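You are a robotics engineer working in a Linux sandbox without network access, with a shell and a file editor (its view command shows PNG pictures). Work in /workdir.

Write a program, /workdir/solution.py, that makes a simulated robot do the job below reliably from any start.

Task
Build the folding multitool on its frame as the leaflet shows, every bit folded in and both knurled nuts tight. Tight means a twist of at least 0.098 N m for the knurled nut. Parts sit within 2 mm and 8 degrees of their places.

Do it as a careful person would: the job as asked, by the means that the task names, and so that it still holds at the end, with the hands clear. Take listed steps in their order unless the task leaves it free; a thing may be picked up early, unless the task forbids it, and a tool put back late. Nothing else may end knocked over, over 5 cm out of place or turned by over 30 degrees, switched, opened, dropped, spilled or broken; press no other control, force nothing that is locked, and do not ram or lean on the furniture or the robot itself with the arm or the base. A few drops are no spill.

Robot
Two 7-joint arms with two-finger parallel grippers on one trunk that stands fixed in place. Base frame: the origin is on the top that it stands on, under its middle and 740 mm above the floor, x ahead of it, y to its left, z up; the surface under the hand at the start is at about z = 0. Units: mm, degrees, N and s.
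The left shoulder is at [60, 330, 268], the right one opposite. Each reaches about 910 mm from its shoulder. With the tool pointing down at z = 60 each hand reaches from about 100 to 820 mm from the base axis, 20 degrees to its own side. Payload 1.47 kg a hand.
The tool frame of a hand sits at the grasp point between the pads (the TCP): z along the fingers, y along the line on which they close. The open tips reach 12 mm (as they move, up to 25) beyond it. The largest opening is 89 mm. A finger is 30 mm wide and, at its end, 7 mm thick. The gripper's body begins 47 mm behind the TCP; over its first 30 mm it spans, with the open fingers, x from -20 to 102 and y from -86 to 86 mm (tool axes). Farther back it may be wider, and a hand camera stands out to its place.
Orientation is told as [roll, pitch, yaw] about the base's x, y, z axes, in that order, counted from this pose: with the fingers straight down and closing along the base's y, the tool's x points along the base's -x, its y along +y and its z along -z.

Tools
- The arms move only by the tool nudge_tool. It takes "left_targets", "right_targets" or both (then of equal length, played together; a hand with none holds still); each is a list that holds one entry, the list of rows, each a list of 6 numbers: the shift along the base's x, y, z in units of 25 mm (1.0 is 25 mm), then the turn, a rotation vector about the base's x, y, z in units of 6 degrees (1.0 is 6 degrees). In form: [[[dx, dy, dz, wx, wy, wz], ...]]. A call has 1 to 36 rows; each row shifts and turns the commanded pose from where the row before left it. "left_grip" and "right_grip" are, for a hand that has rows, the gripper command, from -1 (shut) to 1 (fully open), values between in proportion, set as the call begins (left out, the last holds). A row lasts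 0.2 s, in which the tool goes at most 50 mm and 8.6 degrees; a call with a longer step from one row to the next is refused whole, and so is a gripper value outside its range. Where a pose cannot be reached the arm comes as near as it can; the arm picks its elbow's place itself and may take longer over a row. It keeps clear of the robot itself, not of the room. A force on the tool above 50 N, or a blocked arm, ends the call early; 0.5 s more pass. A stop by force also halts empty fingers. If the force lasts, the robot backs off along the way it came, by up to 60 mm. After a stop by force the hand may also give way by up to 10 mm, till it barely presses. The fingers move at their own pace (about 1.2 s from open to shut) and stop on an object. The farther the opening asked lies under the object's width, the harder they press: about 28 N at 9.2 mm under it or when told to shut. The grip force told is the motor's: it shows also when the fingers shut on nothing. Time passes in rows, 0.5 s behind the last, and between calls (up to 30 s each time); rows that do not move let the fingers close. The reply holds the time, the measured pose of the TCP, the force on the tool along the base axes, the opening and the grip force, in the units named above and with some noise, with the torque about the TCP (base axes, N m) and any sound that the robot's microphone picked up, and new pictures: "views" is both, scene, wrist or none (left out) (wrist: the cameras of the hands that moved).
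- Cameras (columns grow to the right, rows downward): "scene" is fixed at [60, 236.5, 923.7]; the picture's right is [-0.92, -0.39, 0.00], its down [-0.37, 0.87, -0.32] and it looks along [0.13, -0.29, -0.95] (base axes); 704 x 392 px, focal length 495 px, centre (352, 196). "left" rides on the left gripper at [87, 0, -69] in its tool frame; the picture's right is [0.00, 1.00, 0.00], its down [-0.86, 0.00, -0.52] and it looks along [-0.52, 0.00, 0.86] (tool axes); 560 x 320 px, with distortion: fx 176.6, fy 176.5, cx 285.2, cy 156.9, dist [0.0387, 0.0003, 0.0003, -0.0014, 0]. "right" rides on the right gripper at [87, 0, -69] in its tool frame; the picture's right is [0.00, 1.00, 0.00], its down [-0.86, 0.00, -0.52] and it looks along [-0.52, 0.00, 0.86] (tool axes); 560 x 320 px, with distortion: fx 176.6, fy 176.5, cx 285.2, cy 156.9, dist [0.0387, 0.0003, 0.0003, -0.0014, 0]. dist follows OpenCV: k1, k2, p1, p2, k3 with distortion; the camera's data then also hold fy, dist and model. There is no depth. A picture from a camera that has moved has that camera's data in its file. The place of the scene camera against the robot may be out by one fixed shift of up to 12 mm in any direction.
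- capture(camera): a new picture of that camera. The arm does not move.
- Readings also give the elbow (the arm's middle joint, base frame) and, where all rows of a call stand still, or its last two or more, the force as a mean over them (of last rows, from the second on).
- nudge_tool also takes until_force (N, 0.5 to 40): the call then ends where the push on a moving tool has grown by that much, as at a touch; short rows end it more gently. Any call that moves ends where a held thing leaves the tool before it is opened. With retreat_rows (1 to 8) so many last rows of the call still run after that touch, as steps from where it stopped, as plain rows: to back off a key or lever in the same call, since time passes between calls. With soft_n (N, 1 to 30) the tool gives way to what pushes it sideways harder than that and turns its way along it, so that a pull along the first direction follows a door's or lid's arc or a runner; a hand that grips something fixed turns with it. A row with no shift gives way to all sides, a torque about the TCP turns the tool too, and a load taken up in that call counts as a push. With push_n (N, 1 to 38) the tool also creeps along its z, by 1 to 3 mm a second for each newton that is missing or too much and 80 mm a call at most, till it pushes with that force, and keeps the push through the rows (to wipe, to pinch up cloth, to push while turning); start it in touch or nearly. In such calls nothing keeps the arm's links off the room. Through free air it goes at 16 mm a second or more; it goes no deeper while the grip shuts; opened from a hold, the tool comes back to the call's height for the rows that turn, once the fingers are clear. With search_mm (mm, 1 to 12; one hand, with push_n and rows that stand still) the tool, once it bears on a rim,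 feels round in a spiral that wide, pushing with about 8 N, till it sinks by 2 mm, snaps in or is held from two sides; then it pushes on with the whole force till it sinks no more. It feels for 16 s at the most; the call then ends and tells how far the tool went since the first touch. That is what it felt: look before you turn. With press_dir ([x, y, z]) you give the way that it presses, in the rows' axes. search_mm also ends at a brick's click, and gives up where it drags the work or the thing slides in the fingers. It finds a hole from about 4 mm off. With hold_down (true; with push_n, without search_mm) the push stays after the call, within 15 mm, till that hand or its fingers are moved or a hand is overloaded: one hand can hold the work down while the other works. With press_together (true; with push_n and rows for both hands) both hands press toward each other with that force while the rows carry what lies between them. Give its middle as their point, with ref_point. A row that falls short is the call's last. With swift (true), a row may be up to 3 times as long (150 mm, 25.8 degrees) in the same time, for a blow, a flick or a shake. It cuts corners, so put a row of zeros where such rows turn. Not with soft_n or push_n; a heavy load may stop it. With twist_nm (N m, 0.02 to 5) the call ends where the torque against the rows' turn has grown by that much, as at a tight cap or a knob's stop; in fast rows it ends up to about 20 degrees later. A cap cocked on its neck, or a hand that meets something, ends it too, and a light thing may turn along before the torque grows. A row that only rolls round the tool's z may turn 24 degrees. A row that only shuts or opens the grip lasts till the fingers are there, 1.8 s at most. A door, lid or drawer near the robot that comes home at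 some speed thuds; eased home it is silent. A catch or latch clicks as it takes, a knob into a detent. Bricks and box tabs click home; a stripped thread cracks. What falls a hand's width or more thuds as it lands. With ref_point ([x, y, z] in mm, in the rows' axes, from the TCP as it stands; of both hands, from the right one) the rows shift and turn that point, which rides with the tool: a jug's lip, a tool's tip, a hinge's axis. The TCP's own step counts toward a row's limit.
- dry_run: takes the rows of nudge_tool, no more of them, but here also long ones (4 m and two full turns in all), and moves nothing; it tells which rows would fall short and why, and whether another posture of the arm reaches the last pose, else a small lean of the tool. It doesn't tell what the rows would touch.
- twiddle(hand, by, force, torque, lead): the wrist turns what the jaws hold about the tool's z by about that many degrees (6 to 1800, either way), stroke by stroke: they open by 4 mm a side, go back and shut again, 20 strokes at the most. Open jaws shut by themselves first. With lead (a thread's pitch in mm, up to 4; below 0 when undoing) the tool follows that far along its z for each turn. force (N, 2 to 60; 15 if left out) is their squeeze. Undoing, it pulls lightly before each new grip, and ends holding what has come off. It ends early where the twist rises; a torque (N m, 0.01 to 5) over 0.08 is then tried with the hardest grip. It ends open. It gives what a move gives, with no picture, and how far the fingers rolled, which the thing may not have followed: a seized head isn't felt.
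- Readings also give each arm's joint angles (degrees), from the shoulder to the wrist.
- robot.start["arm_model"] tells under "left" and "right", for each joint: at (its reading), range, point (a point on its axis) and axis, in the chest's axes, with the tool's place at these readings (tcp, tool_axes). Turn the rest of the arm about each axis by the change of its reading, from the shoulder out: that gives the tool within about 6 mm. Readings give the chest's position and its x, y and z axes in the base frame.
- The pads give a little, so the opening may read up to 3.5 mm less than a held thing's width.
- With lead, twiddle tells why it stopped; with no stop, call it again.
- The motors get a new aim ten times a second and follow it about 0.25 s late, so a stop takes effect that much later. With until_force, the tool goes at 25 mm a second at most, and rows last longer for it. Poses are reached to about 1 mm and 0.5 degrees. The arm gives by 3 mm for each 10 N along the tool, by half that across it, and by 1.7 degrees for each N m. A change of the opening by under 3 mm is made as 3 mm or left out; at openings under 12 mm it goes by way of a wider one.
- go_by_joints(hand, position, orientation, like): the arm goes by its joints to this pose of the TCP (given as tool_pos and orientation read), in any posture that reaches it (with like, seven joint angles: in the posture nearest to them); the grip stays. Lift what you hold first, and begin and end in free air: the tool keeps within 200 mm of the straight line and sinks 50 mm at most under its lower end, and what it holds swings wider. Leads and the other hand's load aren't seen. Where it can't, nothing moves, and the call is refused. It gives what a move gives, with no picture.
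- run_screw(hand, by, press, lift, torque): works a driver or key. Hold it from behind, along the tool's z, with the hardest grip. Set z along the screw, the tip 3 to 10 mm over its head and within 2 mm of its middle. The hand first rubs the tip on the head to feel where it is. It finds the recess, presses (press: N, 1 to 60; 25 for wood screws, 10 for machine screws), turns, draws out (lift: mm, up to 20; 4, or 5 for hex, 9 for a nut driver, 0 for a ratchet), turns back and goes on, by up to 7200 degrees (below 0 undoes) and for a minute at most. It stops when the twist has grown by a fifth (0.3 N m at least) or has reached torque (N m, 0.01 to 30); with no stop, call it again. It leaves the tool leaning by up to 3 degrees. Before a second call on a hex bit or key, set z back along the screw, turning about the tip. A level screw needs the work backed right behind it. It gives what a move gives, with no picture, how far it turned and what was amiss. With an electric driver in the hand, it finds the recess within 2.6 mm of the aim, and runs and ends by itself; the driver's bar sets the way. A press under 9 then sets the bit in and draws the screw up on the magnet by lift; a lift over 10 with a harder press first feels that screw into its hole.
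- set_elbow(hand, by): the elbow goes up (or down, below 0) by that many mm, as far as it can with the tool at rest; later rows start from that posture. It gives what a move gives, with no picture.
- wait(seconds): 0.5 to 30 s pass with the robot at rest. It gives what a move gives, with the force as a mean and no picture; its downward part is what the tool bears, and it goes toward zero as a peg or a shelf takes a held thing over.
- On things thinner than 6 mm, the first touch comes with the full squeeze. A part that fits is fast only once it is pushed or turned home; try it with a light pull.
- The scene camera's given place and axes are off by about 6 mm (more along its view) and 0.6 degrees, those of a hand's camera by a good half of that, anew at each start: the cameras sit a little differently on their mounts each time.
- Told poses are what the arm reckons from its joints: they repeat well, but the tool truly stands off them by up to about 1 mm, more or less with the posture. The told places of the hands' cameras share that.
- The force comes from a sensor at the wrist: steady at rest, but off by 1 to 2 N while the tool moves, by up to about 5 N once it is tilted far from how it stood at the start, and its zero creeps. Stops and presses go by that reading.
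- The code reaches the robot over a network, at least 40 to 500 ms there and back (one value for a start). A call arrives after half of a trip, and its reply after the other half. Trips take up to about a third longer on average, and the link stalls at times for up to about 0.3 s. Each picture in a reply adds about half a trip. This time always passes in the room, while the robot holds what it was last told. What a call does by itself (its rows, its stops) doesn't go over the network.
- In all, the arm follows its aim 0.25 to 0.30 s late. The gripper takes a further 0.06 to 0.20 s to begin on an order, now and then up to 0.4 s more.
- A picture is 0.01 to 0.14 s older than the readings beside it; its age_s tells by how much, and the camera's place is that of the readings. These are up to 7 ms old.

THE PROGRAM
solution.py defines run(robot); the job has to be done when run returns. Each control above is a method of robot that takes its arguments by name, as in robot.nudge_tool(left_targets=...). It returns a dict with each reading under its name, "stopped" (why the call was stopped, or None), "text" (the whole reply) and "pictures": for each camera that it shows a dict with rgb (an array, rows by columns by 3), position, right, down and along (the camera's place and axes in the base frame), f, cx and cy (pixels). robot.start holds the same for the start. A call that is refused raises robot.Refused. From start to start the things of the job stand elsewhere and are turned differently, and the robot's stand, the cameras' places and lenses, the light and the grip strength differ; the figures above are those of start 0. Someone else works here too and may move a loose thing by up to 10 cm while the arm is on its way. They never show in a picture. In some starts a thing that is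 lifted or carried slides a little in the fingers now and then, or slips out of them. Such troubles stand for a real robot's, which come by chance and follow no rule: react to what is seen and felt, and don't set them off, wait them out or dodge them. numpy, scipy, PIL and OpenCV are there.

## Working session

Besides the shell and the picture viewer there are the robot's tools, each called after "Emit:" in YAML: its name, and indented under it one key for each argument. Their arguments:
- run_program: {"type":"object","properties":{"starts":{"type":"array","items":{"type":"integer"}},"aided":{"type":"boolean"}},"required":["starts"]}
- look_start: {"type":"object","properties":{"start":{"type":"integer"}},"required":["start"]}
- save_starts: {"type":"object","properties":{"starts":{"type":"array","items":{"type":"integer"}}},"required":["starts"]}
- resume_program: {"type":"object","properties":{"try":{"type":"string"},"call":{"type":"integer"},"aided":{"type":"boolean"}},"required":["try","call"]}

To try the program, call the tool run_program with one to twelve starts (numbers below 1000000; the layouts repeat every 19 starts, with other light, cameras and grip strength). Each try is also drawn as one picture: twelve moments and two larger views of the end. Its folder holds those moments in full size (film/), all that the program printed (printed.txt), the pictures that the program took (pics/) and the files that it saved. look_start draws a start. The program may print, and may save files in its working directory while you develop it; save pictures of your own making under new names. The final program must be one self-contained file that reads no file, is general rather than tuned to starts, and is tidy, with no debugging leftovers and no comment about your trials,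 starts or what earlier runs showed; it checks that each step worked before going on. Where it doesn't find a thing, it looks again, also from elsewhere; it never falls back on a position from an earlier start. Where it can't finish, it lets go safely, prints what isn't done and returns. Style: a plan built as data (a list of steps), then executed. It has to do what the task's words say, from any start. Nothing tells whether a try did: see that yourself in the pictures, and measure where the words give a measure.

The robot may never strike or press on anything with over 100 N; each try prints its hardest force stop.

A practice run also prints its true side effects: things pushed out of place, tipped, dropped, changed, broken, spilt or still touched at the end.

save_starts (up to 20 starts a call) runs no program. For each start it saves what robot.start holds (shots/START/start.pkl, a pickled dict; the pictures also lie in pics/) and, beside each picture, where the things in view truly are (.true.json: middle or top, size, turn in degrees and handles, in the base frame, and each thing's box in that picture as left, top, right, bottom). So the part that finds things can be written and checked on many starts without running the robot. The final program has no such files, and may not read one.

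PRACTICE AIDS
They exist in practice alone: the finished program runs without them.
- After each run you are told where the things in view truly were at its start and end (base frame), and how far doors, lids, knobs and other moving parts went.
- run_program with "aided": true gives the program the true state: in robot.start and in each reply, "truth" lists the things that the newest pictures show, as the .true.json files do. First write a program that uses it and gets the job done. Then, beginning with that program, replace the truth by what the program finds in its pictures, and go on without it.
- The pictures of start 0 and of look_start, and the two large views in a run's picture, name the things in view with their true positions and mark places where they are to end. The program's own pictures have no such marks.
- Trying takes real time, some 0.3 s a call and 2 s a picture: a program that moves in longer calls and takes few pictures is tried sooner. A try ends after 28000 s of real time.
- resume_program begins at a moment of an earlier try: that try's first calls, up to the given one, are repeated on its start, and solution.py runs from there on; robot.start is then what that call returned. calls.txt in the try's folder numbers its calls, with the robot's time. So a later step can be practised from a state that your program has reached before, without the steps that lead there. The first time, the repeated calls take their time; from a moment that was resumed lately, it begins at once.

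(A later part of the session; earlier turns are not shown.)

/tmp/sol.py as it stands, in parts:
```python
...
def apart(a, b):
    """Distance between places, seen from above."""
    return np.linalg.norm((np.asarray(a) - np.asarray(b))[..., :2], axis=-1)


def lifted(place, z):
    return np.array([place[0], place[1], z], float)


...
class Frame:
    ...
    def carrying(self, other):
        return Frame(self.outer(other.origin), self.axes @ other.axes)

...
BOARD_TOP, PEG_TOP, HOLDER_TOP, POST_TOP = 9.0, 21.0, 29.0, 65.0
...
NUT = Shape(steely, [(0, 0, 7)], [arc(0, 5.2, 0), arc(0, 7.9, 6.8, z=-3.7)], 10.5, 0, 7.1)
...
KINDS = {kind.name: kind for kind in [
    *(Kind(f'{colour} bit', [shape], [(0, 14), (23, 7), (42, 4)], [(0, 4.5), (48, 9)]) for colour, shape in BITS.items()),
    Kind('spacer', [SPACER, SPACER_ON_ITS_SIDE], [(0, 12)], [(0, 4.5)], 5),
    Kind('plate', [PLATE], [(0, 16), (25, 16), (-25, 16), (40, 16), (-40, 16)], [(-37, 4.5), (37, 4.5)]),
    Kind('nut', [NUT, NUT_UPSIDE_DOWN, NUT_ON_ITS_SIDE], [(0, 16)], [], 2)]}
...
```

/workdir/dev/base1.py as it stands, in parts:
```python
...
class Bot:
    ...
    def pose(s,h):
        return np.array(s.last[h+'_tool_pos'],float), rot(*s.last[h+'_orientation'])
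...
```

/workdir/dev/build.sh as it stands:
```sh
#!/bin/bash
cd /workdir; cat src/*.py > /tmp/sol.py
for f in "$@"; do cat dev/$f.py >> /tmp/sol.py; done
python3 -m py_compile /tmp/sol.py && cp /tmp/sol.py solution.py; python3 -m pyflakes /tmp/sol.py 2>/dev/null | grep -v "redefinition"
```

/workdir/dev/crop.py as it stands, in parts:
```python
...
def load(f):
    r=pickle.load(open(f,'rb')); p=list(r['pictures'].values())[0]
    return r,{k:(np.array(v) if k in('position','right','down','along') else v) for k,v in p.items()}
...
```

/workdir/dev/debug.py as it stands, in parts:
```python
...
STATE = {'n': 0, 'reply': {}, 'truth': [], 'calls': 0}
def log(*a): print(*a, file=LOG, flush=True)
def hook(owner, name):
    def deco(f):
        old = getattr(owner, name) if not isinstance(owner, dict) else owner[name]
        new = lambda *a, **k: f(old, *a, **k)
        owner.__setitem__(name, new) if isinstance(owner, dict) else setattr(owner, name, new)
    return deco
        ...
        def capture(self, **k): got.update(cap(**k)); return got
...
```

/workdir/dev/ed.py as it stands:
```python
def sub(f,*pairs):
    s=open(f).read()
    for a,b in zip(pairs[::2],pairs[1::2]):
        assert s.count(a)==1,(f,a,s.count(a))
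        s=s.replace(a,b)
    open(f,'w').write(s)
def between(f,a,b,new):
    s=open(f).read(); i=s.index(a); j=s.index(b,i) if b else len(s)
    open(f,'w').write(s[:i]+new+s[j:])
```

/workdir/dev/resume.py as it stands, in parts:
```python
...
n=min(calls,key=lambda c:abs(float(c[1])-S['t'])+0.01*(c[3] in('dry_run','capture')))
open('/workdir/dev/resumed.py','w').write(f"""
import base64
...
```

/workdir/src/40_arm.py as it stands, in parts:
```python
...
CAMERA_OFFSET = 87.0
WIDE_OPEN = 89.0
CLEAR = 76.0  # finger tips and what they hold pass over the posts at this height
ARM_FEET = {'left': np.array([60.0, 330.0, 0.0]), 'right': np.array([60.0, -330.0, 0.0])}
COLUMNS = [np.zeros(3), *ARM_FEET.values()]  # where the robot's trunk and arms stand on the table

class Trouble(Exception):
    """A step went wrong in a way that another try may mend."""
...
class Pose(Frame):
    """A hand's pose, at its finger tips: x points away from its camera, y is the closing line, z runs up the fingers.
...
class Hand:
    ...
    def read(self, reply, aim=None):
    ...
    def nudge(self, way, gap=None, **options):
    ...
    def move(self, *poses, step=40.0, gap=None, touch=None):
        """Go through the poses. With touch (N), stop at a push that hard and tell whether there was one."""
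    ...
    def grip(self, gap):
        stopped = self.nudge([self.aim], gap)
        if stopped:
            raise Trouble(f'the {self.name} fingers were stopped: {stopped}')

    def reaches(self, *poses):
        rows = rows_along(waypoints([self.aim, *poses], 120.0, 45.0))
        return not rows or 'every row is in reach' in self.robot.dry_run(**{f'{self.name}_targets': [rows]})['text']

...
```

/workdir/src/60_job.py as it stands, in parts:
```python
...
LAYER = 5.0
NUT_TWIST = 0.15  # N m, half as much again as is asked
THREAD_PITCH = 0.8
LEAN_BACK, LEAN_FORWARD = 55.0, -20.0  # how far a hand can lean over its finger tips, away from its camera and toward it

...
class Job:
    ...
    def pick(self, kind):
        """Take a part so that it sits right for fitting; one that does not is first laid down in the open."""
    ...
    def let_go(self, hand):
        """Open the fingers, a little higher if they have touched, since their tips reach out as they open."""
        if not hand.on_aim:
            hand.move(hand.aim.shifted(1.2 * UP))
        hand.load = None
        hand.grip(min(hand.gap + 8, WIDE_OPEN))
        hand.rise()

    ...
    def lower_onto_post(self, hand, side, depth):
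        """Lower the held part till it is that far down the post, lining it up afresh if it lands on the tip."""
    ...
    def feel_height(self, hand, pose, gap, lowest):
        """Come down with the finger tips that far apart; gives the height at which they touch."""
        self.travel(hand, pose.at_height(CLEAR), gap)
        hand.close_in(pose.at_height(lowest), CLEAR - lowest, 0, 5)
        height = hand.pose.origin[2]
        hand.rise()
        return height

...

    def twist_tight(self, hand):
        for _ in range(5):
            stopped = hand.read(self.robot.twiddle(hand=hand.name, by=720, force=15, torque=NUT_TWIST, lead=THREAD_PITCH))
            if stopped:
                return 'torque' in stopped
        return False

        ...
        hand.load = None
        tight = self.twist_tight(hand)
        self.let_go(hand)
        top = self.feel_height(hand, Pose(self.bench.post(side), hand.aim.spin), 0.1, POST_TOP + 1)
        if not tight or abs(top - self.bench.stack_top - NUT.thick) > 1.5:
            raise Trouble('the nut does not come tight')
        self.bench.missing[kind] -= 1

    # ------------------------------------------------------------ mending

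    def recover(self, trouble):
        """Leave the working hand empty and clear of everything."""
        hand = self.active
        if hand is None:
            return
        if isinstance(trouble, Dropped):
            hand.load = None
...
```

```bash
cd /workdir && cat > /tmp/e.py <<'EOF'
import sys; sys.path.insert(0,'/workdir/dev')
from ed import *
between('src/60_job.py','    def twist_tight(self, hand):','    # ------------------------------------------------------------ mending','''    def run_down(self, hand, post):
        """Turn the nut between the fingers till it resists, setting the finger tips back over the plate between turns."""
        for _ in range(14):
            stopped = hand.twiddle(360)
            if stopped:
                return 'torque' in stopped
            hand.move(Pose(lifted(post, max(hand.pose.origin[2], self.bench.stack_top + 3.3)), hand.aim.spin))
        return False

    def screw_on(self, side):
        kind = KINDS['nut']
        hand = self.pick(kind)
        self.lower_onto_post(hand, side, 0.6)
        post = hand.pose.carrying(hand.load.frame).origin
        hand.load = None
        tight = self.run_down(hand, post)
        self.let_go(hand)
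        top = self.feel_height(hand, Pose(post, hand.aim.spin), 0.1, POST_TOP + 1)
        if not tight or abs(top - self.bench.stack_top - NUT.thick) > 1.5:
            raise Trouble('the nut does not come tight')
        self.bench.missing[kind] -= 1

''')
sub('src/40_arm.py','    def reaches(self, *poses):','''    def twiddle(self, angle):
        """Turn a nut that far, or till it is tight. Tells why it stopped early."""
        try:
            reply = self.robot.twiddle(hand=self.name, by=angle, force=15, torque=NUT_TWIST, lead=THREAD_PITCH * np.sign(angle))
        except self.robot.Refused:
            self.read(self.robot.wait(seconds=0.5))
            self.grip(24)
            return None
        return self.read(reply)

    def reaches(self, *poses):''',"WIDE_OPEN = 89.0\n","WIDE_OPEN = 89.0\nNUT_TWIST = 0.15  # N m, half as much again as is asked\nTHREAD_PITCH = 0.8\n")
sub('src/60_job.py',"NUT_TWIST = 0.15  # N m, half as much again as is asked\nTHREAD_PITCH = 0.8\n","")
EOF
python3 /tmp/e.py
cat > dev/exp30.py <<'EOF'

@hook(Job, 'run_down')
def _(old, j, h, post):
    ok = old(j, h, post)
    log('TIGHT', ok, STATE['reply']['text'][:600])
    # twist against angle, forward then back
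    h.move(Pose(lifted(post, 61.3), h.side * 90))
    h.grip(0)
    n = h.name
    m0 = h.robot.wait(seconds=1)[n + '_moment'][2]
    for i in range(12):
        h.nudge([Pose(h.aim.origin, h.aim.spin - 1.0)] * 4)
        m = STATE['reply'][n + '_moment'][2]; log('TW', i, m - m0)
        if abs(m - m0) > 0.14: break
    h.grip(24)
    return ok
EOF
python3 dev/resume.py 023_start3 14 exp30
```

```text
call ['545', '608.6', 's', 'nudge_tool']
```

Emit:
resume_program:
  try: "023_start3"
  call: 545
  aided: true

```text
start 3: the program ran to its end; ended at 2151 s after 517 calls; force stops 0; side effects: none; picture: runs/024_start3/film.png
truly, at the start (base frame, mm): blue hex bit middle [305.0, 263.0, 24.0], turned -90.0 degrees; green star bit middle [250.0, 163.0, 24.0], turned -90.0 degrees; red hex bit middle [195.0, 263.0, 24.0], turned -90.0 degrees; purple cross bit middle [360.0, 163.0, 24.0], turned -90.0 degrees; brass spacer middle [243.0, -65.0, 24.0], turned -90.0 degrees; orange hex bit middle [250.0, 263.0, 24.0], turned -90.0 degrees; brass spacer middle [243.0, -110.0, 24.0], turned -90.0 degrees; black side plate middle [355.0, -115.0, 23.0], turned -90.0 degrees; knurled nut middle [218.0, 86.0, 14.0], turned 39.0 degrees; knurled nut middle [115.0, -81.0, 5.0], turned 18.0 degrees; multitool leaflet middle [543.0, 70.0, 133.0], turned -88.0 degrees; multitool frame middle [260.0, 45.0, 45.0], turned -90.0 degrees; multitool job board middle [285.0, 45.0, 14.0], turned -90.0 degrees
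truly, at the end (base frame, mm): blue hex bit middle [260.0, 56.0, 32.0], turned -91.0 degrees; brass spacer middle [260.0, 82.0, 37.0], turned -91.0 degrees; green star bit middle [261.0, 35.0, 37.0], turned 87.0 degrees; brass spacer middle [261.0, 82.0, 47.0], turned -91.0 degrees; red hex bit middle [260.0, 56.0, 42.0], turned -91.0 degrees; brass spacer middle [260.0, 8.0, 52.0], turned -94.0 degrees; purple cross bit middle [261.0, 35.0, 47.0], turned 87.0 degrees; brass spacer middle [260.0, 8.0, 32.0], turned -94.0 degrees; brass spacer middle [260.0, 8.0, 42.0], turned -93.0 degrees; black side plate middle [260.0, 45.0, 57.0], turned -91.0 degrees; knurled nut middle [260.0, 82.0, 64.0], turned 118.0 degrees; knurled nut middle [260.0, 8.0, 64.0], turned -8.0 degrees; multitool frame middle [260.0, 45.0, 45.0], turned -91.0 degrees; multitool job board middle [285.0, 45.0, 14.0], turned -90.0 degrees; multitool leaflet middle [543.0, 70.0, 133.0], turned -88.0 degrees
screw a nut onto the right post: the nut does not come tight
screw a nut onto the right post: the right arm was stopped: stopped in row 7 (right hand): the arm was blocked (forearm on something outside); the commanded pose is now the measured one
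screw a nut onto the right post: the nut is not where it was seen
screw a nut onto the right post: the nut is not where it was seen
screw a nut onto the right post: the nut is not where it was seen
screw a nut onto the right post: the nut is not where it was seen
screw a nut onto the right post: the nut is not where it was seen
screw a nut onto the right post: the nut is not where it was seen
FAILED screw a nut onto the right post
```

```bash
cd /workdir && awk '/ON nut/{f=1} /== screw_on/{f=0} f' runs/024_start3/log.txt | cut -c1-260 | head -150
```

```text
ON nut miss [ 0.64  0.13 -1.4 ]
    l t682 [260.2  82.2  64.3] 89.4 [ 0.2 -0.4] F [-0.1, 0.1, 0.4] M [-0.02, 0.0, -0.01] g 24.4  fingers rolled: 360.0
    l t683 [260.   82.2  64.2] 89.4 [-0.1  0. ] F [-0.3, -0.2, 0.7] M [0.03, -0.04, -0.01] g 24.4 
    l t711 [260.   81.7  62.9] 89.3 [0.2 0.2] F [-0.3, 0.2, 0.5] M [-0.04, -0.03, -0.02] g 24.4  fingers rolled: 360.0
    l t712 [260.   81.7  62.9] 89.3 [0.2 0.2] F [-0.2, -0.1, 0.6] M [0.02, -0.02, -0.02] g 24.4 
    l t740 [259.6  82.5  61.6] 88.5 [ 0.4 -0. ] F [-0.2, 0.3, 0.6] M [-0.04, -0.01, -0.01] g 24.4  fingers rolled: 360.0
    l t741 [260.9  82.5  61.5] 88.5 [ 0.4 -0. ] F [-0.6, 0.2, 0.6] M [-0.03, -0.08, 0.0] g 24.4 
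    l t769 [259.9  82.4  60.5] 88.3 [ 0.7 -0. ] F [-0.2, -0.1, 0.4] M [0.02, -0.02, -0.01] g 24.4  fingers rolled: 360.0
    l t770 [260.7  82.9  61.3] 88.4 [0. 0.] F [-0.1, 0.1, 0.3] M [-0.01, -0.01, -0.01] g 24.4 
    l t798 [259.6  81.4  59.9] 88.1 [ 0.1 -0. ] F [-0.1, 0.1, 0.3] M [-0.02, 0.0, -0.01] g 24.4  fingers rolled: 360.0
    l t798 [260.5  82.8  61.4] 88.1 [ 0.1 -0. ] F [-0.1, 0.1, 0.4] M [-0.03, 0.0, -0.01] g 24.4 
    l t826 [260.   82.8  60.2] 88.0 [ 0.2 -0.3] F [-0.2, 0.2, 0.3] M [-0.04, -0.01, -0.01] g 24.4  fingers rolled: 360.0
    l t827 [260.7  82.   61.2] 88.0 [-0.2  0.1] F [-0.3, 0.0, 0.3] M [0.0, -0.03, -0.02] g 24.4 
    l t878 [260.1  82.1  59.7] 47.7 [-0.1  0.6] F [-0.1, 0.2, 0.3] M [-0.04, 0.01, -0.02] g 24.4  fingers rolled: 360.0
    l t880 [261.2  82.   61.5] 47.7 [-0.1 -0.1] F [-0.2, -0.1, 0.3] M [0.02, -0.01, -0.01] g 24.4 
    l t921 [260.5  81.7  60.9] 227.3 [ 0.1 -0.2] F [-0.1, 0.3, 0.1] M [-0.04, 0.0, -0.02] g 24.4  fingers rolled: 360.0
    l t922 [261.   82.4  61.8] 227.3 [ 0.  -0.3] F [-0.3, 0.1, 0.1] M [-0.01, -0.02, -0.02] g 24.4 
    l t956 [260.3  81.6  61.5] 88.7 [-0.4 -0.3] F [0.0, 0.1, 0.3] M [-0.02, 0.01, -0.01] g 23.5  fingers rolled: 360.0
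    l t956 [260.9  82.5  61.5] 88.7 [0.  0.1] F [-0.1, 0.0, 0.2] M [-0.01, 0.0, -0.02] g 23.5 
    l t1009 [260.5  81.8  60.7] 127.3 [-0.2  0.2] F [-0.3, 0.2, 0.4] M [-0.04, -0.01, -0.01] g 23.9  fingers rolled: 360.0
    l t1010 [261.3  82.8  61.9] 127.3 [ 0.2 -0.1] F [-0.5, -0.1, 0.4] M [0.0, -0.04, -0.01] g 23.9 
    l t1044 [259.4  82.8  61.8] 156.4 [0.5 0.1] F [-0.2, 0.1, 0.1] M [-0.02, -0.01, -0.01] g 23.1 the twist at the wrist rose to the torque asked for fingers rolled: 189.0
TIGHT True t: 1044.5
left_tool_pos: [259.5, 82.6, 87.0]
left_orientation: [-0.4, -0.3, 156.4]
left_wrist_force: [-0.2, 0.1, 0.1]
left_mean force: [-0.39, -0.07, 0.36]
left_moment: [-0.02, -0.01, -0.01]
left_finger_gap: 23.1
left_grip_force: 0.1
left_joint angles: [27.5, -15.5, 25.2, 157.8, 10.5, 37.2, 19.9]
left_elbow: [21.1, 325.0, 563.0]
right_tool_pos: [329.8, -469.6, 195.3]
right_orientation: [-0.1, -0.1, -135.0]
right_wrist_force: [-0.1, -0.5, 0.0]
right_mean force: [-0.15, -0.5, 0.06]
right_moment: [0.08, -0.02, 0.01]
right_finger_gap: 23.9
right_grip_force: 0.0
right_joint angles: [-173.5, 36.4, 1
    l t1047 [260.7  82.7  60.9] 90.0 [ 0.2 -0.1] F [-0.5, 0.3, 0.4] M [-0.05, -0.05, -0.01] g 23.1 
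    l t1048 [260.8  82.7  60.9] 90.1 [ 0.2 -0.2] F [-0.2, 0.0, 0.2] M [-0.01, -0.05, -0.02] g 15.5 
    l t1051 [260.8  82.6  60.9] 89.3 [0. 0.] F [-0.5, 0.3, 0.5] M [-0.03, -0.06, 0.03] g 15.5 
TW 0 0.04
    l t1053 [260.7  82.6  60.9] 88.4 [0. 0.] F [-0.6, 0.2, 0.6] M [-0.04, -0.02, 0.05] g 15.5 
TW 1 0.060000000000000005
    l t1054 [260.7  82.6  60.9] 87.6 [0. 0.] F [-0.7, 0.1, 0.4] M [-0.02, -0.04, 0.06] g 15.5 
TW 2 0.06999999999999999
    l t1056 [260.7  82.6  60.9] 86.4 [-0.1  0. ] F [-0.5, 0.1, 0.4] M [-0.03, -0.03, 0.04] g 15.5 
TW 3 0.05
    l t1057 [260.6  82.6  60.9] 85.6 [-0.1  0. ] F [-0.5, 0.4, 0.4] M [-0.07, -0.03, 0.05] g 15.5 
TW 4 0.060000000000000005
    l t1058 [260.6  82.6  60.9] 84.2 [-0.1  0. ] F [-0.5, 0.2, 0.4] M [-0.04, -0.03, 0.04] g 15.5 
TW 5 0.05
    l t1060 [260.6  82.7  60.9] 83.3 [-0.1  0. ] F [-0.6, 0.2, 0.5] M [-0.05, -0.06, 0.04] g 15.5 
TW 6 0.05
    l t1061 [260.6  82.7  60.8] 82.4 [-0.1  0. ] F [-0.6, 0.0, 0.4] M [-0.01, -0.05, 0.02] g 15.5 
TW 7 0.03
    l t1062 [260.6  82.7  60.8] 81.4 [-0.1  0. ] F [-0.6, 0.3, 0.3] M [-0.05, -0.04, 0.02] g 15.5 
TW 8 0.03
    l t1064 [260.5  82.7  60.8] 80.5 [-0.1  0. ] F [-0.5, 0.3, 0.3] M [-0.06, -0.03, 0.01] g 15.5 
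TW 9 0.02
    l t1065 [260.5  82.7  60.8] 79.3 [-0.1  0. ] F [-0.5, 0.2, 0.6] M [-0.03, -0.03, 0.0] g 15.5 
TW 10 0.01
    l t1067 [260.5  82.7  60.8] 78.5 [-0.1  0. ] F [-0.6, 0.3, 0.4] M [-0.05, -0.05, 0.01] g 15.1 
TW 11 0.02
    l t1068 [260.5  82.7  60.8] 78.2 [-0.1  0. ] F [-0.3, 0.3, 0.3] M [-0.04, -0.02, -0.01] g 24.4 
    l t1069 [260.5  82.7  60.7] 78.2 [-0.1  0. ] F [-0.2, 0.1, 0.3] M [-0.02, -0.01, -0.02] g 32.3 
    l t1070 [260.6  82.9  66.7] 78.2 [-0.1  0. ] F [-0.2, 0.0, 0.2] M [-0.01, -0.01, -0.02] g 32.3 
    l t1071 [261.   82.3  76.3] 78.2 [-0.1 -0.1] F [-0.3, 0.0, 0.1] M [0.0, -0.02, -0.02] g 32.3 
    l t1072 [261.   82.4  76.2] 78.2 [-0.1  0. ] F [-0.1, -0.1, 0.4] M [0.02, 0.01, -0.02] g 0.0 
    l t1073 [260.8  82.6  72.4] 78.2 [0. 0.] F [-0.2, 0.1, 0.4] M [-0.02, -0.01, -0.02] g 0.0 
    l t1076 [261.4  82.   68.1] 78.2 [-0.1  0. ] F [-0.9, 0.3, 1.4] M [-0.03, -0.04, -0.02] g 0.0 stopped in row 7 (left hand): the force on the tool changed by as much as was asked; the c
    l t1077 [261.2  82.4  74.6] 78.2 [-0.1 -0.1] F [-0.4, 0.2, 0.1] M [-0.04, -0.03, -0.02] g 0.0 
    l t1078 [260.9  82.3  75.5] 78.2 [-0.1 -0.1] F [-0.6, 0.2, 0.2] M [-0.03, -0.06, -0.02] g 0.0 
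FELT 68.10003838178514
ON nut miss [ 0.31 -0.72 -1.8 ]
    r t1132 [259.4   8.1  64.3] -270.2 [ 0.1 -0.2] F [0.4, -0.7, 0.0] M [0.1, 0.05, 0.01] g 24.4  fingers rolled: 360.0
    r t1133 [260.    8.3  64.7] -270.3 [-0.2  0.2] F [0.1, -0.6, 0.4] M [0.09, 0.0, 0.01] g 24.4 
    r t1160 [259.5   7.9  64.1] -270.5 [-0.3 -0.2] F [0.1, -0.8, 0.0] M [0.12, 0.01, 0.02] g 24.4  fingers rolled: 360.0
    r t1161 [260.2   8.6  64.2] -270.6 [0.  0.2] F [0.2, -0.7, 0.3] M [0.11, 0.02, 0.01] g 24.4 
    r t1188 [259.4   8.5  64. ] -270.7 [ 0.4 -0.1] F [0.2, -0.6, 0.0] M [0.1, 0.03, 0.02] g 24.4  fingers rolled: 360.0
    r t1189 [259.5   8.1  64.6] -270.7 [0.  0.3] F [0.4, -0.8, 0.1] M [0.11, 0.06, 0.02] g 24.4 
    r t1216 [260.3   7.7  64. ] -270.5 [0.5 0.3] F [-0.1, -0.7, 0.4] M [0.11, -0.01, 0.01] g 24.4  fingers rolled: 360.0
    r t1216 [260.5   8.2  63.9] -270.5 [-0.2  0.3] F [0.1, -0.6, -0.1] M [0.09, 0.01, 0.01] g 24.4 
    r t1243 [260.    7.7  63.4] -270.4 [-0.2  0.6] F [0.2, -1.1, 0.3] M [0.17, 0.02, 0.02] g 24.4  fingers rolled: 360.0
    r t1244 [260.9   8.4  63.4] -270.5 [-0.2 -0.1] F [0.3, -1.0, 0.5] M [0.16, 0.04, 0.02] g 24.4 
    r t1272 [259.7   8.4  62.9] -270.5 [-0.4 -0.1] F [0.2, -0.8, 0.2] M [0.13, 0.03, 0.02] g 24.4  fingers rolled: 360.0
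    r t1273 [260.1   7.9  62.9] -270.5 [-0.  -0.4] F [0.3, -0.9, -0.2] M [0.15, 0.05, 0.02] g 24.4 
    r t1325 [259.9   8.9  62.3] -133.8 [ 0.1 -0.1] F [0.6, -1.1, 0.2] M [0.17, 0.1, 0.03] g 24.4  fingers rolled: 360.0
    r t1326 [259.9   8.9  62.3] -133.8 [ 0.1 -0.1] F [0.5, -1.2, 0.2] M [0.19, 0.07, 0.02] g 24.4 
    r t1376 [259.7   7.7  60.9] -211.9 [0.5 0.5] F [0.5, -1.2, -0.1] M [0.18, 0.08, 0.02] g 23.5  fingers rolled: 360.0
    r t1377 [260.3   8.6  61.8] -211.9 [0.2 0.3] F [0.6, -1.2, -0.2] M [0.18, 0.09, 0.01] g 23.5 
    r t1421 [261.    7.   61.1] -245.1 [ 0.1 -0.2] F [0.8, -1.3, 0.1] M [0.2, 0.12, 0.02] g 24.4  fingers rolled: 360.0
    r t1422 [260.7   8.2  61.9] -245.1 [ 0.1 -0.2] F [0.8, -1.4, 0.1] M [0.21, 0.12, 0.02] g 24.4 
    r t1479 [260.1   8.6  60.7] -144.7 [ 0.1 -0. ] F [1.2, -1.3, 0.2] M [0.21, 0.18, 0.01] g 23.1  fingers rolled: 360.0
    r t1480 [260.1   8.6  61.4] -144.8 [ 0.1 -0. ] F [0.8, -1.5, 0.2] M [0.21, 0.13, 0.01] g 23.1 
    r t1520 [261.3   5.5  61.2] -269.4 [-0.1 -0.3] F [1.0, -1.3, 0.3] M [0.2, 0.16, 0.03] g 23.5  fingers rolled: 360.0
    r t1520 [261.1   9.   61.4] -269.4 [0.2 0. ] F [0.9, -1.7, 0.2] M [0.25, 0.13, 0.01] g 23.5 
    r t1562 [259.9   7.8  59.9] -281.5 [ 0.2 -0.4] F [1.1, -1.6, 0.0] M [0.24, 0.16, 0.02] g 24.4  fingers rolled: 360.0
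    r t1563 [260.6   8.8  61.8] -281.3 [-0.1  0. ] F [1.2, -1.4, -0.4] M [0.23, 0.18, 0.01] g 24.4 
    r t1647 [259.1   8.6  59.4] -82.4 [0.2 0.5] F [1.1, -1.7, 0.2] M [0.26, 0.16, 0.02] g 24.4  fingers rolled: 303.0
    r t1648 [260.5   8.4  61.4] -82.4 [-0.1  0.2] F [1.2, -1.8, 0.0] M [0.28, 0.18, 0.02] g 24.4 
    r t1695 [259.7   8.2  60.1] -271.0 [-0.1 -0.4] F [1.0, -1.8, 0.0] M [0.28, 0.15, 0.03] g 23.5  fingers rolled: 360.0
    r t1696 [260.2   8.3  61.3] -271.0 [-0.1 -0.4] F [0.9, -1.6, 0.4] M [0.25, 0.15, 0.02] g 23.5 
TIGHT False t: 1696.1
left_tool_pos: [330.5, 469.5, 194.9]
left_orientation: [0.0, -0.2, 135.0]
left_wrist_force: [-0.5, 0.3, 0.4]
left_moment: [-0.06, -0.05, -0.02]
left_finger_gap: 0.0
left_grip_force: 17.8
left_joint angles: [-17.3, -31.6, -9.1, 151.1, -5.7, 60.3, -67.3]
left_elbow: [-47.2, 305.0, 544.9]
right_tool_pos: [260.0, 8.3, 86.5]
right_orientation: [-0.4, 0.1, 89.0]
right_wrist_force: [0.9, -1.6, 0.4]
right_moment: [0.25, 0.15, 0.02]
right_finger_gap: 23.5
right_grip_force: 0.0
right_joint angles: [-43.2, 2.5, 102.6, 143.8, -4.7, 36.7, 154.1]
right_elbow: [95.9, -293.0, 561.1]
right joints all
    r t1702 [260.1   8.5  61.5] -90.2 [ 0.1 -0. ] F [1.0, -1.9, 0.5] M [0.3, 0.15, 0.02] g 23.5 
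    r t1703 [260.2   8.5  61.5] -90.3 [ 0.1 -0. ] F [1.1, -1.8, 0.4] M [0.29, 0.16, 0.03] g 15.5 
    r t1706 [260.1   8.5  61.5] -91.1 [ 0.1 -0. ] F [0.4, -1.2, 0.4] M [0.24, 0.11, 0.12] g 15.5 
TW 0 0.07999999999999999
    r t1707 [260.    8.6  61.5] -92.0 [-0.1 -0.2] F [0.6, -1.3, 0.4] M [0.23, 0.11, 0.1] g 15.5 
TW 1 0.060000000000000005
    r t1709 [260.    8.5  61.4] -92.9 [-0.1 -0.2] F [0.6, -1.5, 0.4] M [0.25, 0.13, 0.1] g 15.5 
TW 2 0.060000000000000005
    r t1710 [259.9   8.5  61.4] -94.0 [-0.1 -0.2] F [0.8, -1.6, 0.4] M [0.29, 0.15, 0.09] g 15.5 
TW 3 0.049999999999999996
    r t1711 [259.9   8.5  61.4] -94.9 [-0.1 -0.2] F [0.9, -1.6, 0.6] M [0.28, 0.16, 0.09] g 15.5 
TW 4 0.049999999999999996
    r t1713 [259.8   8.5  61.4] -96.0 [-0.1 -0.2] F [0.8, -1.4, 0.6] M [0.26, 0.14, 0.09] g 15.5 
TW 5 0.049999999999999996
    r t1714 [259.9   8.4  61.5] -97.1 [-0.  -0.1] F [0.7, -1.5, 0.8] M [0.26, 0.12, 0.09] g 15.5 
TW 6 0.049999999999999996
    r t1716 [259.8   8.5  61.4] -98.0 [-0.  -0.1] F [0.9, -1.4, 0.8] M [0.28, 0.15, 0.08] g 15.5 
TW 7 0.04
    r t1717 [259.8   8.5  61.4] -98.9 [-0.  -0.1] F [0.5, -1.7, 0.9] M [0.28, 0.1, 0.09] g 15.5 
TW 8 0.049999999999999996
    r t1718 [259.8   8.6  61.4] -100.2 [-0.  -0.1] F [0.6, -1.7, 0.8] M [0.29, 0.11, 0.07] g 15.5 
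TW 9 0.030000000000000006
    r t1720 [259.8   8.6  61.4] -101.1 [-0.  -0.1] F [0.6, -1.7, 0.5] M [0.3, 0.11, 0.07] g 15.5 
TW 10 0.030000000000000006
    r t1721 [259.8   8.6  61.4] -102.1 [-0.  -0.1] F [0.7, -1.6, 0.8] M [0.26, 0.1, 0.05] g 15.5 
TW 11 0.010000000000000002
    r t1722 [259.8   8.6  61.4] -102.1 [-0.  -0.1] F [0.7, -1.6, 0.5] M [0.25, 0.11, 0.02] g 24.4 
```

```bash
cd /workdir && cat > dev/exp30.py <<'EOF'

def nut_truth(h, post):
    t = [t for t in h.robot.capture(camera=h.name)['truth'] if 'nut' in t['name'] and apart(t['centre'], post) < 8]
    return t and {k: t[0][k] for k in ('centre', 'yaw')}
@hook(Job, 'run_down')
def _(old, j, h, post):
    n = h.name; r = h.robot
    log('NUT', nut_truth(h, post))
    def tw(by, torque, force=15, z=None):
        if z: h.move(Pose(lifted(post, z), h.aim.spin))
        t0 = STATE['reply']['t']
        try: rep = r.twiddle(hand=n, by=by, force=force, torque=torque, lead=0.8 * np.sign(by)); h.read(rep)
        except r.Refused as e: log('REFUSED', e); h.read(r.wait(seconds=0.5)); h.grip(24); return
        log('TWID', by, torque, force, z, 'dt %.0f' % (rep['t'] - t0), rep['stopped'], nut_truth(h, post))
        return rep['stopped']
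    tw(720, 0.05); tw(720, 0.05); tw(360, 0.05, z=61)
    for i in range(8):
        if tw(90, 0.05, z=60): break
    for tq in (0.07, 0.09, 0.10, 0.11, 0.12, 0.13, 0.14, 0.16):
        tw(90, tq, z=60)
    # manual strokes
    for tq in (0.08, 0.1, 0.12, 0.14, 0.16, 0.2):
        h.move(Pose(lifted(post, 60), h.side * 90 + 20)); h.grip(0)
        gf = STATE['reply'][n + '_grip_force']
        st = h.nudge([Pose(h.aim.origin, h.aim.spin - 4 * (i + 1)) for i in range(10)], twist_nm=tq)
        log('MAN', tq, 'gf', gf, bool(st), nut_truth(h, post)); h.grip(24)
    for tq in (0.04, 0.06, 0.08, 0.1, 0.12, 0.14):
        h.move(Pose(lifted(post, 60), h.side * 90)); h.grip(0)
        st = h.nudge([Pose(h.aim.origin, h.aim.spin + 2 * (i + 1)) for i in range(10)], twist_nm=tq)
        log('BACK', tq, bool(st), nut_truth(h, post)); h.grip(24)
        if not st: break
    return True
EOF
python3 dev/resume.py 023_start3 14 exp30
```

```text
call ['545', '608.6', 's', 'nudge_tool']
```

Emit:
resume_program:
  try: "023_start3"
  call: 545
  aided: true

```text
start 3: the program ran to its end; ended at 1558 s after 295 calls; force stops 0; side effects: none; picture: runs/025_start3/film.png
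truly, at the start (base frame, mm): blue hex bit middle [305.0, 263.0, 24.0], turned -90.0 degrees; green star bit middle [250.0, 163.0, 24.0], turned -90.0 degrees; red hex bit middle [195.0, 263.0, 24.0], turned -90.0 degrees; purple cross bit middle [360.0, 163.0, 24.0], turned -90.0 degrees; brass spacer middle [243.0, -65.0, 24.0], turned -90.0 degrees; orange hex bit middle [250.0, 263.0, 24.0], turned -90.0 degrees; brass spacer middle [243.0, -110.0, 24.0], turned -90.0 degrees; black side plate middle [355.0, -115.0, 23.0], turned -90.0 degrees; knurled nut middle [218.0, 86.0, 14.0], turned 39.0 degrees; knurled nut middle [115.0, -81.0, 5.0], turned 18.0 degrees; multitool leaflet middle [543.0, 70.0, 133.0], turned -88.0 degrees; multitool frame middle [260.0, 45.0, 45.0], turned -90.0 degrees; multitool job board middle [285.0, 45.0, 14.0], turned -90.0 degrees
truly, at the end (base frame, mm): blue hex bit middle [260.0, 56.0, 32.0], turned -90.0 degrees; green star bit middle [261.0, 35.0, 37.0], turned 90.0 degrees; black side plate middle [260.0, 46.0, 57.0], turned -89.0 degrees; knurled nut middle [260.0, 82.0, 64.0], turned 119.0 degrees; knurled nut middle [261.0, 8.0, 64.0], turned 1.0 degrees
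```

```bash
cd /workdir && d=$(ls -d runs/025*); grep -E -B1 "TWID|MAN|BACK|NUT|REFUSED" $d/log.txt | grep -v "^--" | cut -c1-190 | sed 's/stopped in row/row/; s/the twist at the wrist rose to the torque asked for/TORQUE/'
```

```text
ON nut miss [ 0.17  0.06 -1.4 ]
NUT {'centre': [261.0, 82.0, 69.0], 'yaw': 129.0}
    l t703 [260.3  82.   63.4] 90.1 [ 0.2 -0.1] F [0.0, 0.0, 0.2] M [0.0, 0.01, -0.01] g 24.4  fingers rolled: 720.0
TWID 720 0.05 15 None dt 53 None {'centre': [260.0, 82.0, 67.0], 'yaw': 134.0}
    l t758 [259.   82.3  61.7] 89.7 [0.4 0.3] F [-0.2, 0.2, 0.6] M [-0.03, -0.01, -0.01] g 24.4  fingers rolled: 720.0
TWID 720 0.05 15 None dt 54 None {'centre': [260.0, 82.0, 66.0], 'yaw': 136.0}
    l t789 [260.3  82.1  60.5] 89.7 [-0.1 -0.4] F [-0.4, 0.1, 0.4] M [-0.01, -0.03, -0.02] g 24.4  fingers rolled: 360.0
TWID 360 0.05 15 61 dt 30 None {'centre': [260.0, 82.0, 65.0], 'yaw': 137.0}
    l t797 [260.6  82.1  60.2] -0.4 [ 0.1 -0.1] F [-0.3, 0.3, 0.3] M [-0.05, -0.03, -0.01] g 24.4  fingers rolled: 90.0
TWID 90 0.05 15 60 dt 8 None {'centre': [260.0, 82.0, 65.0], 'yaw': 47.0}
    l t812 [260.4  81.7  58.8] -30.2 [-0.3  0.1] F [-0.4, 0.1, 0.3] M [-0.01, -0.05, -0.01] g 24.4  fingers rolled: 90.0
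TWID 90 0.05 15 60 dt 14 None {'centre': [260.0, 82.0, 64.0], 'yaw': -43.0}
    l t834 [260.1  82.   59.9] -0.1 [ 0.5 -0. ] F [-0.4, 0.2, 0.5] M [-0.03, -0.04, -0.01] g 24.4  fingers rolled: 90.0
TWID 90 0.05 15 60 dt 20 None {'centre': [260.0, 82.0, 64.0], 'yaw': -133.0}
    l t855 [260.1  81.8  58.8] -16.3 [0. 0.] F [-0.2, -0.1, 0.3] M [0.0, -0.02, -0.02] g 24.4 TORQUE fingers rolled: 52.0
TWID 90 0.05 15 60 dt 20 TORQUE {'centre': [260.0, 82.0, 64.0], 'yaw': 150.0}
    l t874 [259.9  81.8  60.1] 36.2 [0.  0.1] F [-0.4, 0.0, 0.2] M [0.0, -0.03, -0.02] g 24.4 TORQUE fingers rolled: 2.0
TWID 90 0.07 15 60 dt 18 TORQUE {'centre': [260.0, 82.0, 64.0], 'yaw': 144.0}
    l t886 [261.5  82.9  59.8] 28.1 [-0.   0.1] F [-0.2, 0.0, 0.3] M [-0.01, -0.01, -0.02] g 24.4 TORQUE fingers rolled: 2.0
TWID 90 0.09 15 60 dt 11 TORQUE {'centre': [260.0, 82.0, 64.0], 'yaw': 136.0}
    l t899 [260.   82.2  59.6] 22.3 [-0.1  0.2] F [-0.2, 0.0, 0.6] M [-0.01, -0.01, -0.01] g 23.9 TORQUE fingers rolled: 2.0
TWID 90 0.1 15 60 dt 12 TORQUE {'centre': [260.0, 82.0, 64.0], 'yaw': 133.0}
    l t912 [260.4  81.7  60.2] 16.1 [0.  0.2] F [-0.1, 0.3, 0.3] M [-0.05, 0.01, -0.01] g 23.1 TORQUE fingers rolled: 2.0
TWID 90 0.11 15 60 dt 12 TORQUE {'centre': [260.0, 82.0, 64.0], 'yaw': 132.0}
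    l t926 [260.5  81.5  60.1] -6.0 [-0.1  0.1] F [-0.1, 0.0, 0.2] M [0.0, 0.01, -0.02] g 24.4 TORQUE fingers rolled: 17.0
TWID 90 0.12 15 60 dt 12 TORQUE {'centre': [260.0, 82.0, 64.0], 'yaw': 130.0}
    l t944 [260.4  81.6  60.1] 48.0 [-0.1  0.1] F [-0.1, 0.2, 0.1] M [-0.04, 0.01, -0.01] g 24.4 TORQUE fingers rolled: 2.0
TWID 90 0.13 15 60 dt 18 TORQUE {'centre': [260.0, 82.0, 64.0], 'yaw': 125.0}
    l t976 [260.5  81.5  59.1] 13.9 [0.  0.2] F [-0.4, 0.1, 0.3] M [-0.02, -0.04, -0.01] g 24.4  fingers rolled: 90.0
TWID 90 0.14 15 60 dt 30 None {'centre': [260.0, 82.0, 64.0], 'yaw': 124.0}
    l t1014 [260.4  81.6  58.7] -59.8 [-0.1  0.2] F [-0.2, 0.2, 0.6] M [-0.03, -0.02, -0.01] g 24.4  fingers rolled: 90.0
TWID 90 0.16 15 60 dt 37 None {'centre': [260.0, 82.0, 64.0], 'yaw': 117.0}
    l t1021 [259.6  81.1  60.7] 104.9 [-0.1 -0. ] F [-0.9, -0.1, 0.5] M [-0.02, 0.08, -0.08] g 15.1 row 3 (left hand): the torque grew by the amount asked; the commanded pose is n
MAN 0.08 gf 23.8 True {'centre': [260.0, 82.0, 64.0], 'yaw': 118.0}
    l t1026 [260.6  82.   60.1] 104.2 [-0.1  0.1] F [-1.0, -0.5, 0.5] M [-0.02, 0.0, -0.06] g 15.1 row 3 (left hand): the torque grew by the amount asked; the commanded pose is n
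MAN 0.1 gf 24.0 True {'centre': [261.0, 82.0, 64.0], 'yaw': 118.0}
    l t1031 [260.7  81.9  60.1] 101.9 [ 0.1 -0.2] F [-0.7, -0.1, 0.4] M [-0.04, 0.02, -0.05] g 15.1 row 3 (left hand): the torque grew by the amount asked; the commanded pose is n
MAN 0.12 gf 24.0 True {'centre': [261.0, 82.0, 64.0], 'yaw': 118.0}
    l t1036 [260.6  81.8  59.9] 99.0 [-0.   0.1] F [-0.7, -0.1, 0.4] M [-0.04, -0.02, -0.04] g 15.1 row 4 (left hand): the torque grew by the amount asked; the commanded pose is n
MAN 0.14 gf 23.7 True {'centre': [260.0, 82.0, 64.0], 'yaw': 117.0}
    l t1042 [260.5  81.8  59.7] 96.3 [-0.   0.1] F [-0.7, 0.1, 0.4] M [-0.05, -0.03, -0.04] g 15.1 row 4 (left hand): the torque grew by the amount asked; the commanded pose is n
MAN 0.16 gf 24.0 True {'centre': [260.0, 82.0, 64.0], 'yaw': 117.0}
    l t1049 [260.7  82.   59.6] 70.3 [0. 0.] F [-0.3, 0.5, 0.5] M [-0.08, -0.02, 0.05] g 15.1 
MAN 0.2 gf 24.1 False {'centre': [260.0, 82.0, 64.0], 'yaw': 116.0}
    l t1054 [260.4  82.2  60. ] 91.2 [-0.   0.1] F [-0.2, 0.5, 0.8] M [0.01, -0.04, 0.07] g 15.5 row 3 (left hand): the torque grew by the amount asked; the commanded pose is n
BACK 0.04 True {'centre': [261.0, 82.0, 64.0], 'yaw': 116.0}
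    l t1061 [260.2  81.9  59.8] 102.7 [0.1 0.1] F [-0.1, 0.3, 0.5] M [-0.02, 0.0, 0.06] g 15.1 row 8 (left hand): the torque grew by the amount asked; the commanded pose is n
BACK 0.06 True {'centre': [261.0, 82.0, 64.0], 'yaw': 116.0}
    l t1068 [260.3  81.8  59.7] 104.9 [-0.   0.1] F [0.1, 0.4, 0.5] M [-0.04, -0.07, 0.01] g 15.1 row 9 (left hand): the torque grew by the amount asked; the commanded pose is n
BACK 0.08 True {'centre': [260.0, 82.0, 64.0], 'yaw': 118.0}
    l t1075 [259.8  82.   60.3] 107.2 [-0.1  0.2] F [-0.2, -0.1, 0.7] M [0.03, -0.01, 0.0] g 15.1 row 10 (left hand): the torque grew by the amount asked; the commanded pose is 
BACK 0.1 True {'centre': [260.0, 82.0, 64.0], 'yaw': 118.0}
    l t1083 [260.1  81.7  59.8] 108.0 [0.2 0.2] F [-0.5, 0.1, 0.2] M [-0.02, -0.05, 0.0] g 15.1 row 10 (left hand): the torque grew by the amount asked; the commanded pose is 
BACK 0.12 True {'centre': [260.0, 82.0, 64.0], 'yaw': 118.0}
    l t1091 [260.2  82.   60. ] 109.9 [-0.1  0.2] F [-0.7, 0.2, 0.6] M [-0.03, -0.02, -0.11] g 15.1 
BACK 0.14 False {'centre': [260.0, 82.0, 64.0], 'yaw': 119.0}
ON nut miss [-0.13 -0.29 -1.6 ]
NUT {'centre': [261.0, 8.0, 69.0], 'yaw': 16.0}
    r t1194 [259.9   7.9  64.1] -270.3 [-0.  -0.1] F [0.2, -1.1, 0.2] M [0.17, 0.02, 0.02] g 24.4  fingers rolled: 720.0
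TWID 720 0.05 15 None dt 46 None {'centre': [260.0, 8.0, 67.0], 'yaw': 18.0}
    r t1247 [259.8   8.   62.8] -270.6 [ 0.1 -0.1] F [0.3, -1.2, 0.1] M [0.18, 0.04, 0.02] g 24.4  fingers rolled: 720.0
TWID 720 0.05 15 None dt 54 None {'centre': [260.0, 8.0, 66.0], 'yaw': 18.0}
    r t1278 [259.6   8.   60.8] -270.7 [ 0.1 -0.2] F [0.3, -1.0, 0.2] M [0.16, 0.05, 0.03] g 24.4  fingers rolled: 360.0
TWID 360 0.05 15 61 dt 29 None {'centre': [260.0, 8.0, 65.0], 'yaw': 18.0}
    r t1299 [260.8   9.6  60.1] -247.6 [ 0.3 -0.2] F [0.6, -1.4, 0.5] M [0.22, 0.09, 0.02] g 23.9  fingers rolled: 90.0
TWID 90 0.05 15 60 dt 20 None {'centre': [261.0, 8.0, 65.0], 'yaw': -77.0}
    r t1313 [260.1   8.1  60. ] -276.8 [-0.1  0.1] F [0.4, -1.3, 0.2] M [0.2, 0.05, 0.01] g 23.1  fingers rolled: 90.0
TWID 90 0.05 15 60 dt 14 None {'centre': [260.0, 8.0, 64.0], 'yaw': -167.0}
    r t1336 [260.5   8.1  59.3] -253.1 [-0.5 -0.1] F [0.2, -1.2, 0.2] M [0.19, 0.03, 0.02] g 23.9  fingers rolled: 90.0
TWID 90 0.05 15 60 dt 21 None {'centre': [260.0, 8.0, 64.0], 'yaw': 100.0}
    r t1357 [260.6   7.8  60. ] -268.5 [0.2 0.1] F [0.5, -1.0, 0.3] M [0.15, 0.06, 0.01] g 24.4 TORQUE fingers rolled: 63.0
TWID 90 0.05 15 60 dt 21 TORQUE {'centre': [261.0, 8.0, 64.0], 'yaw': 20.0}
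    r t1370 [260.7   7.7  59.8] -272.5 [-0.1 -0.2] F [0.7, -1.0, 0.3] M [0.15, 0.12, 0.02] g 24.4 TORQUE fingers rolled: 2.0
TWID 90 0.07 15 60 dt 11 TORQUE {'centre': [261.0, 8.0, 64.0], 'yaw': 15.0}
    r t1382 [260.6   7.3  59.5] -277.4 [-0.1 -0.2] F [0.3, -1.3, 0.2] M [0.19, 0.05, 0.01] g 24.4 TORQUE fingers rolled: 2.0
TWID 90 0.09 15 60 dt 12 TORQUE {'centre': [261.0, 8.0, 64.0], 'yaw': 11.0}
    r t1395 [260.5   8.1  60. ] -281.2 [-0.  -0.1] F [0.5, -1.3, 0.2] M [0.2, 0.09, 0.02] g 23.9 TORQUE fingers rolled: 2.0
TWID 90 0.1 15 60 dt 11 TORQUE {'centre': [261.0, 8.0, 64.0], 'yaw': 9.0}
    r t1409 [260.2   8.2  59.5] -306.8 [0.1 0.1] F [0.4, -1.3, -0.1] M [0.21, 0.07, 0.02] g 23.1 TORQUE fingers rolled: 22.0
TWID 90 0.11 15 60 dt 13 TORQUE {'centre': [260.0, 8.0, 64.0], 'yaw': 7.0}
    r t1427 [260.    8.2  60. ] -254.3 [0.  0.2] F [0.7, -1.3, 0.0] M [0.2, 0.11, 0.01] g 24.4 TORQUE fingers rolled: 2.0
TWID 90 0.12 15 60 dt 17 TORQUE {'centre': [260.0, 8.0, 64.0], 'yaw': 3.0}
    r t1440 [259.9   8.   59.7] -259.2 [0.1 0.2] F [0.8, -1.3, 0.0] M [0.2, 0.12, 0.01] g 24.4 TORQUE fingers rolled: 2.0
TWID 90 0.13 15 60 dt 12 TORQUE {'centre': [260.0, 8.0, 64.0], 'yaw': 2.0}
    r t1456 [259.8   8.1  59.6] -259.4 [-0.   0.1] F [1.1, -1.3, -0.2] M [0.2, 0.18, 0.01] g 24.4 TORQUE fingers rolled: 47.0
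TWID 90 0.14 15 60 dt 15 TORQUE {'centre': [260.0, 8.0, 64.0], 'yaw': 2.0}
    r t1475 [260.    7.4  59.5] -302.1 [-0.1  0.2] F [1.0, -1.3, 0.1] M [0.19, 0.16, 0.01] g 24.4  fingers rolled: 90.0
TWID 90 0.16 15 60 dt 18 None {'centre': [260.0, 8.0, 64.0], 'yaw': 1.0}
    r t1485 [261.1   7.4  60. ] -72.3 [-0.1  0.1] F [2.0, -1.6, 0.1] M [0.18, 0.13, -0.04] g 15.1 row 2 (right hand): the torque grew by the amount asked; the commanded pose is 
MAN 0.08 gf 23.9 True {'centre': [261.0, 8.0, 64.0], 'yaw': 2.0}
    r t1490 [260.    8.5  60. ] -77.0 [-0.1  0.1] F [1.5, -1.8, 0.1] M [0.23, 0.13, -0.01] g 15.1 row 3 (right hand): the torque grew by the amount asked; the commanded pose is 
MAN 0.1 gf 24.0 True {'centre': [260.0, 8.0, 64.0], 'yaw': 1.0}
    r t1496 [259.9   7.9  60. ] -109.6 [-0.1  0.1] F [0.6, -2.3, 0.6] M [0.21, 0.17, 0.1] g 15.1 
MAN 0.12 gf 24.3 False {'centre': [260.0, 8.0, 64.0], 'yaw': 0.0}
    r t1504 [260.4   7.8  59.7] -109.8 [0.1 0.1] F [0.2, -1.6, 0.4] M [0.24, 0.17, 0.1] g 15.1 
MAN 0.14 gf 24.1 False {'centre': [261.0, 8.0, 64.0], 'yaw': 0.0}
    r t1512 [260.6   8.2  59.7] -110.0 [-0.1  0. ] F [0.1, -1.9, 0.6] M [0.24, 0.17, 0.13] g 15.1 
MAN 0.16 gf 24.1 False {'centre': [260.0, 8.0, 64.0], 'yaw': 0.0}
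    r t1519 [260.7   7.8  59.7] -109.9 [ 0.2 -0.1] F [0.2, -1.5, 0.8] M [0.2, 0.21, 0.1] g 15.1 
MAN 0.2 gf 23.9 False {'centre': [261.0, 8.0, 64.0], 'yaw': 0.0}
    r t1524 [260.8   8.5  59.7] -89.4 [ 0.  -0.2] F [0.6, -1.0, 0.4] M [0.21, 0.21, 0.09] g 15.5 row 2 (right hand): the torque grew by the amount asked; the commanded pose is 
BACK 0.04 True {'centre': [261.0, 8.0, 64.0], 'yaw': 0.0}
    r t1529 [260.3   8.2  60.4] -88.1 [ 0.  -0.2] F [0.7, -1.2, 0.8] M [0.2, 0.21, 0.09] g 15.5 row 3 (right hand): the torque grew by the amount asked; the commanded pose is 
BACK 0.06 True {'centre': [261.0, 8.0, 64.0], 'yaw': 0.0}
    r t1533 [260.3   8.2  60.4] -87.5 [0.2 0.1] F [0.0, -1.0, 0.8] M [0.21, 0.18, 0.1] g 15.5 row 3 (right hand): the torque grew by the amount asked; the commanded pose is 
BACK 0.08 True {'centre': [260.0, 8.0, 64.0], 'yaw': 0.0}
    r t1540 [260.7   8.   59.6] -70.4 [ 0.  -0.3] F [0.9, -1.4, 0.1] M [0.23, 0.16, -0.07] g 15.1 
BACK 0.1 False {'centre': [261.0, 8.0, 64.0], 'yaw': 1.0}
```

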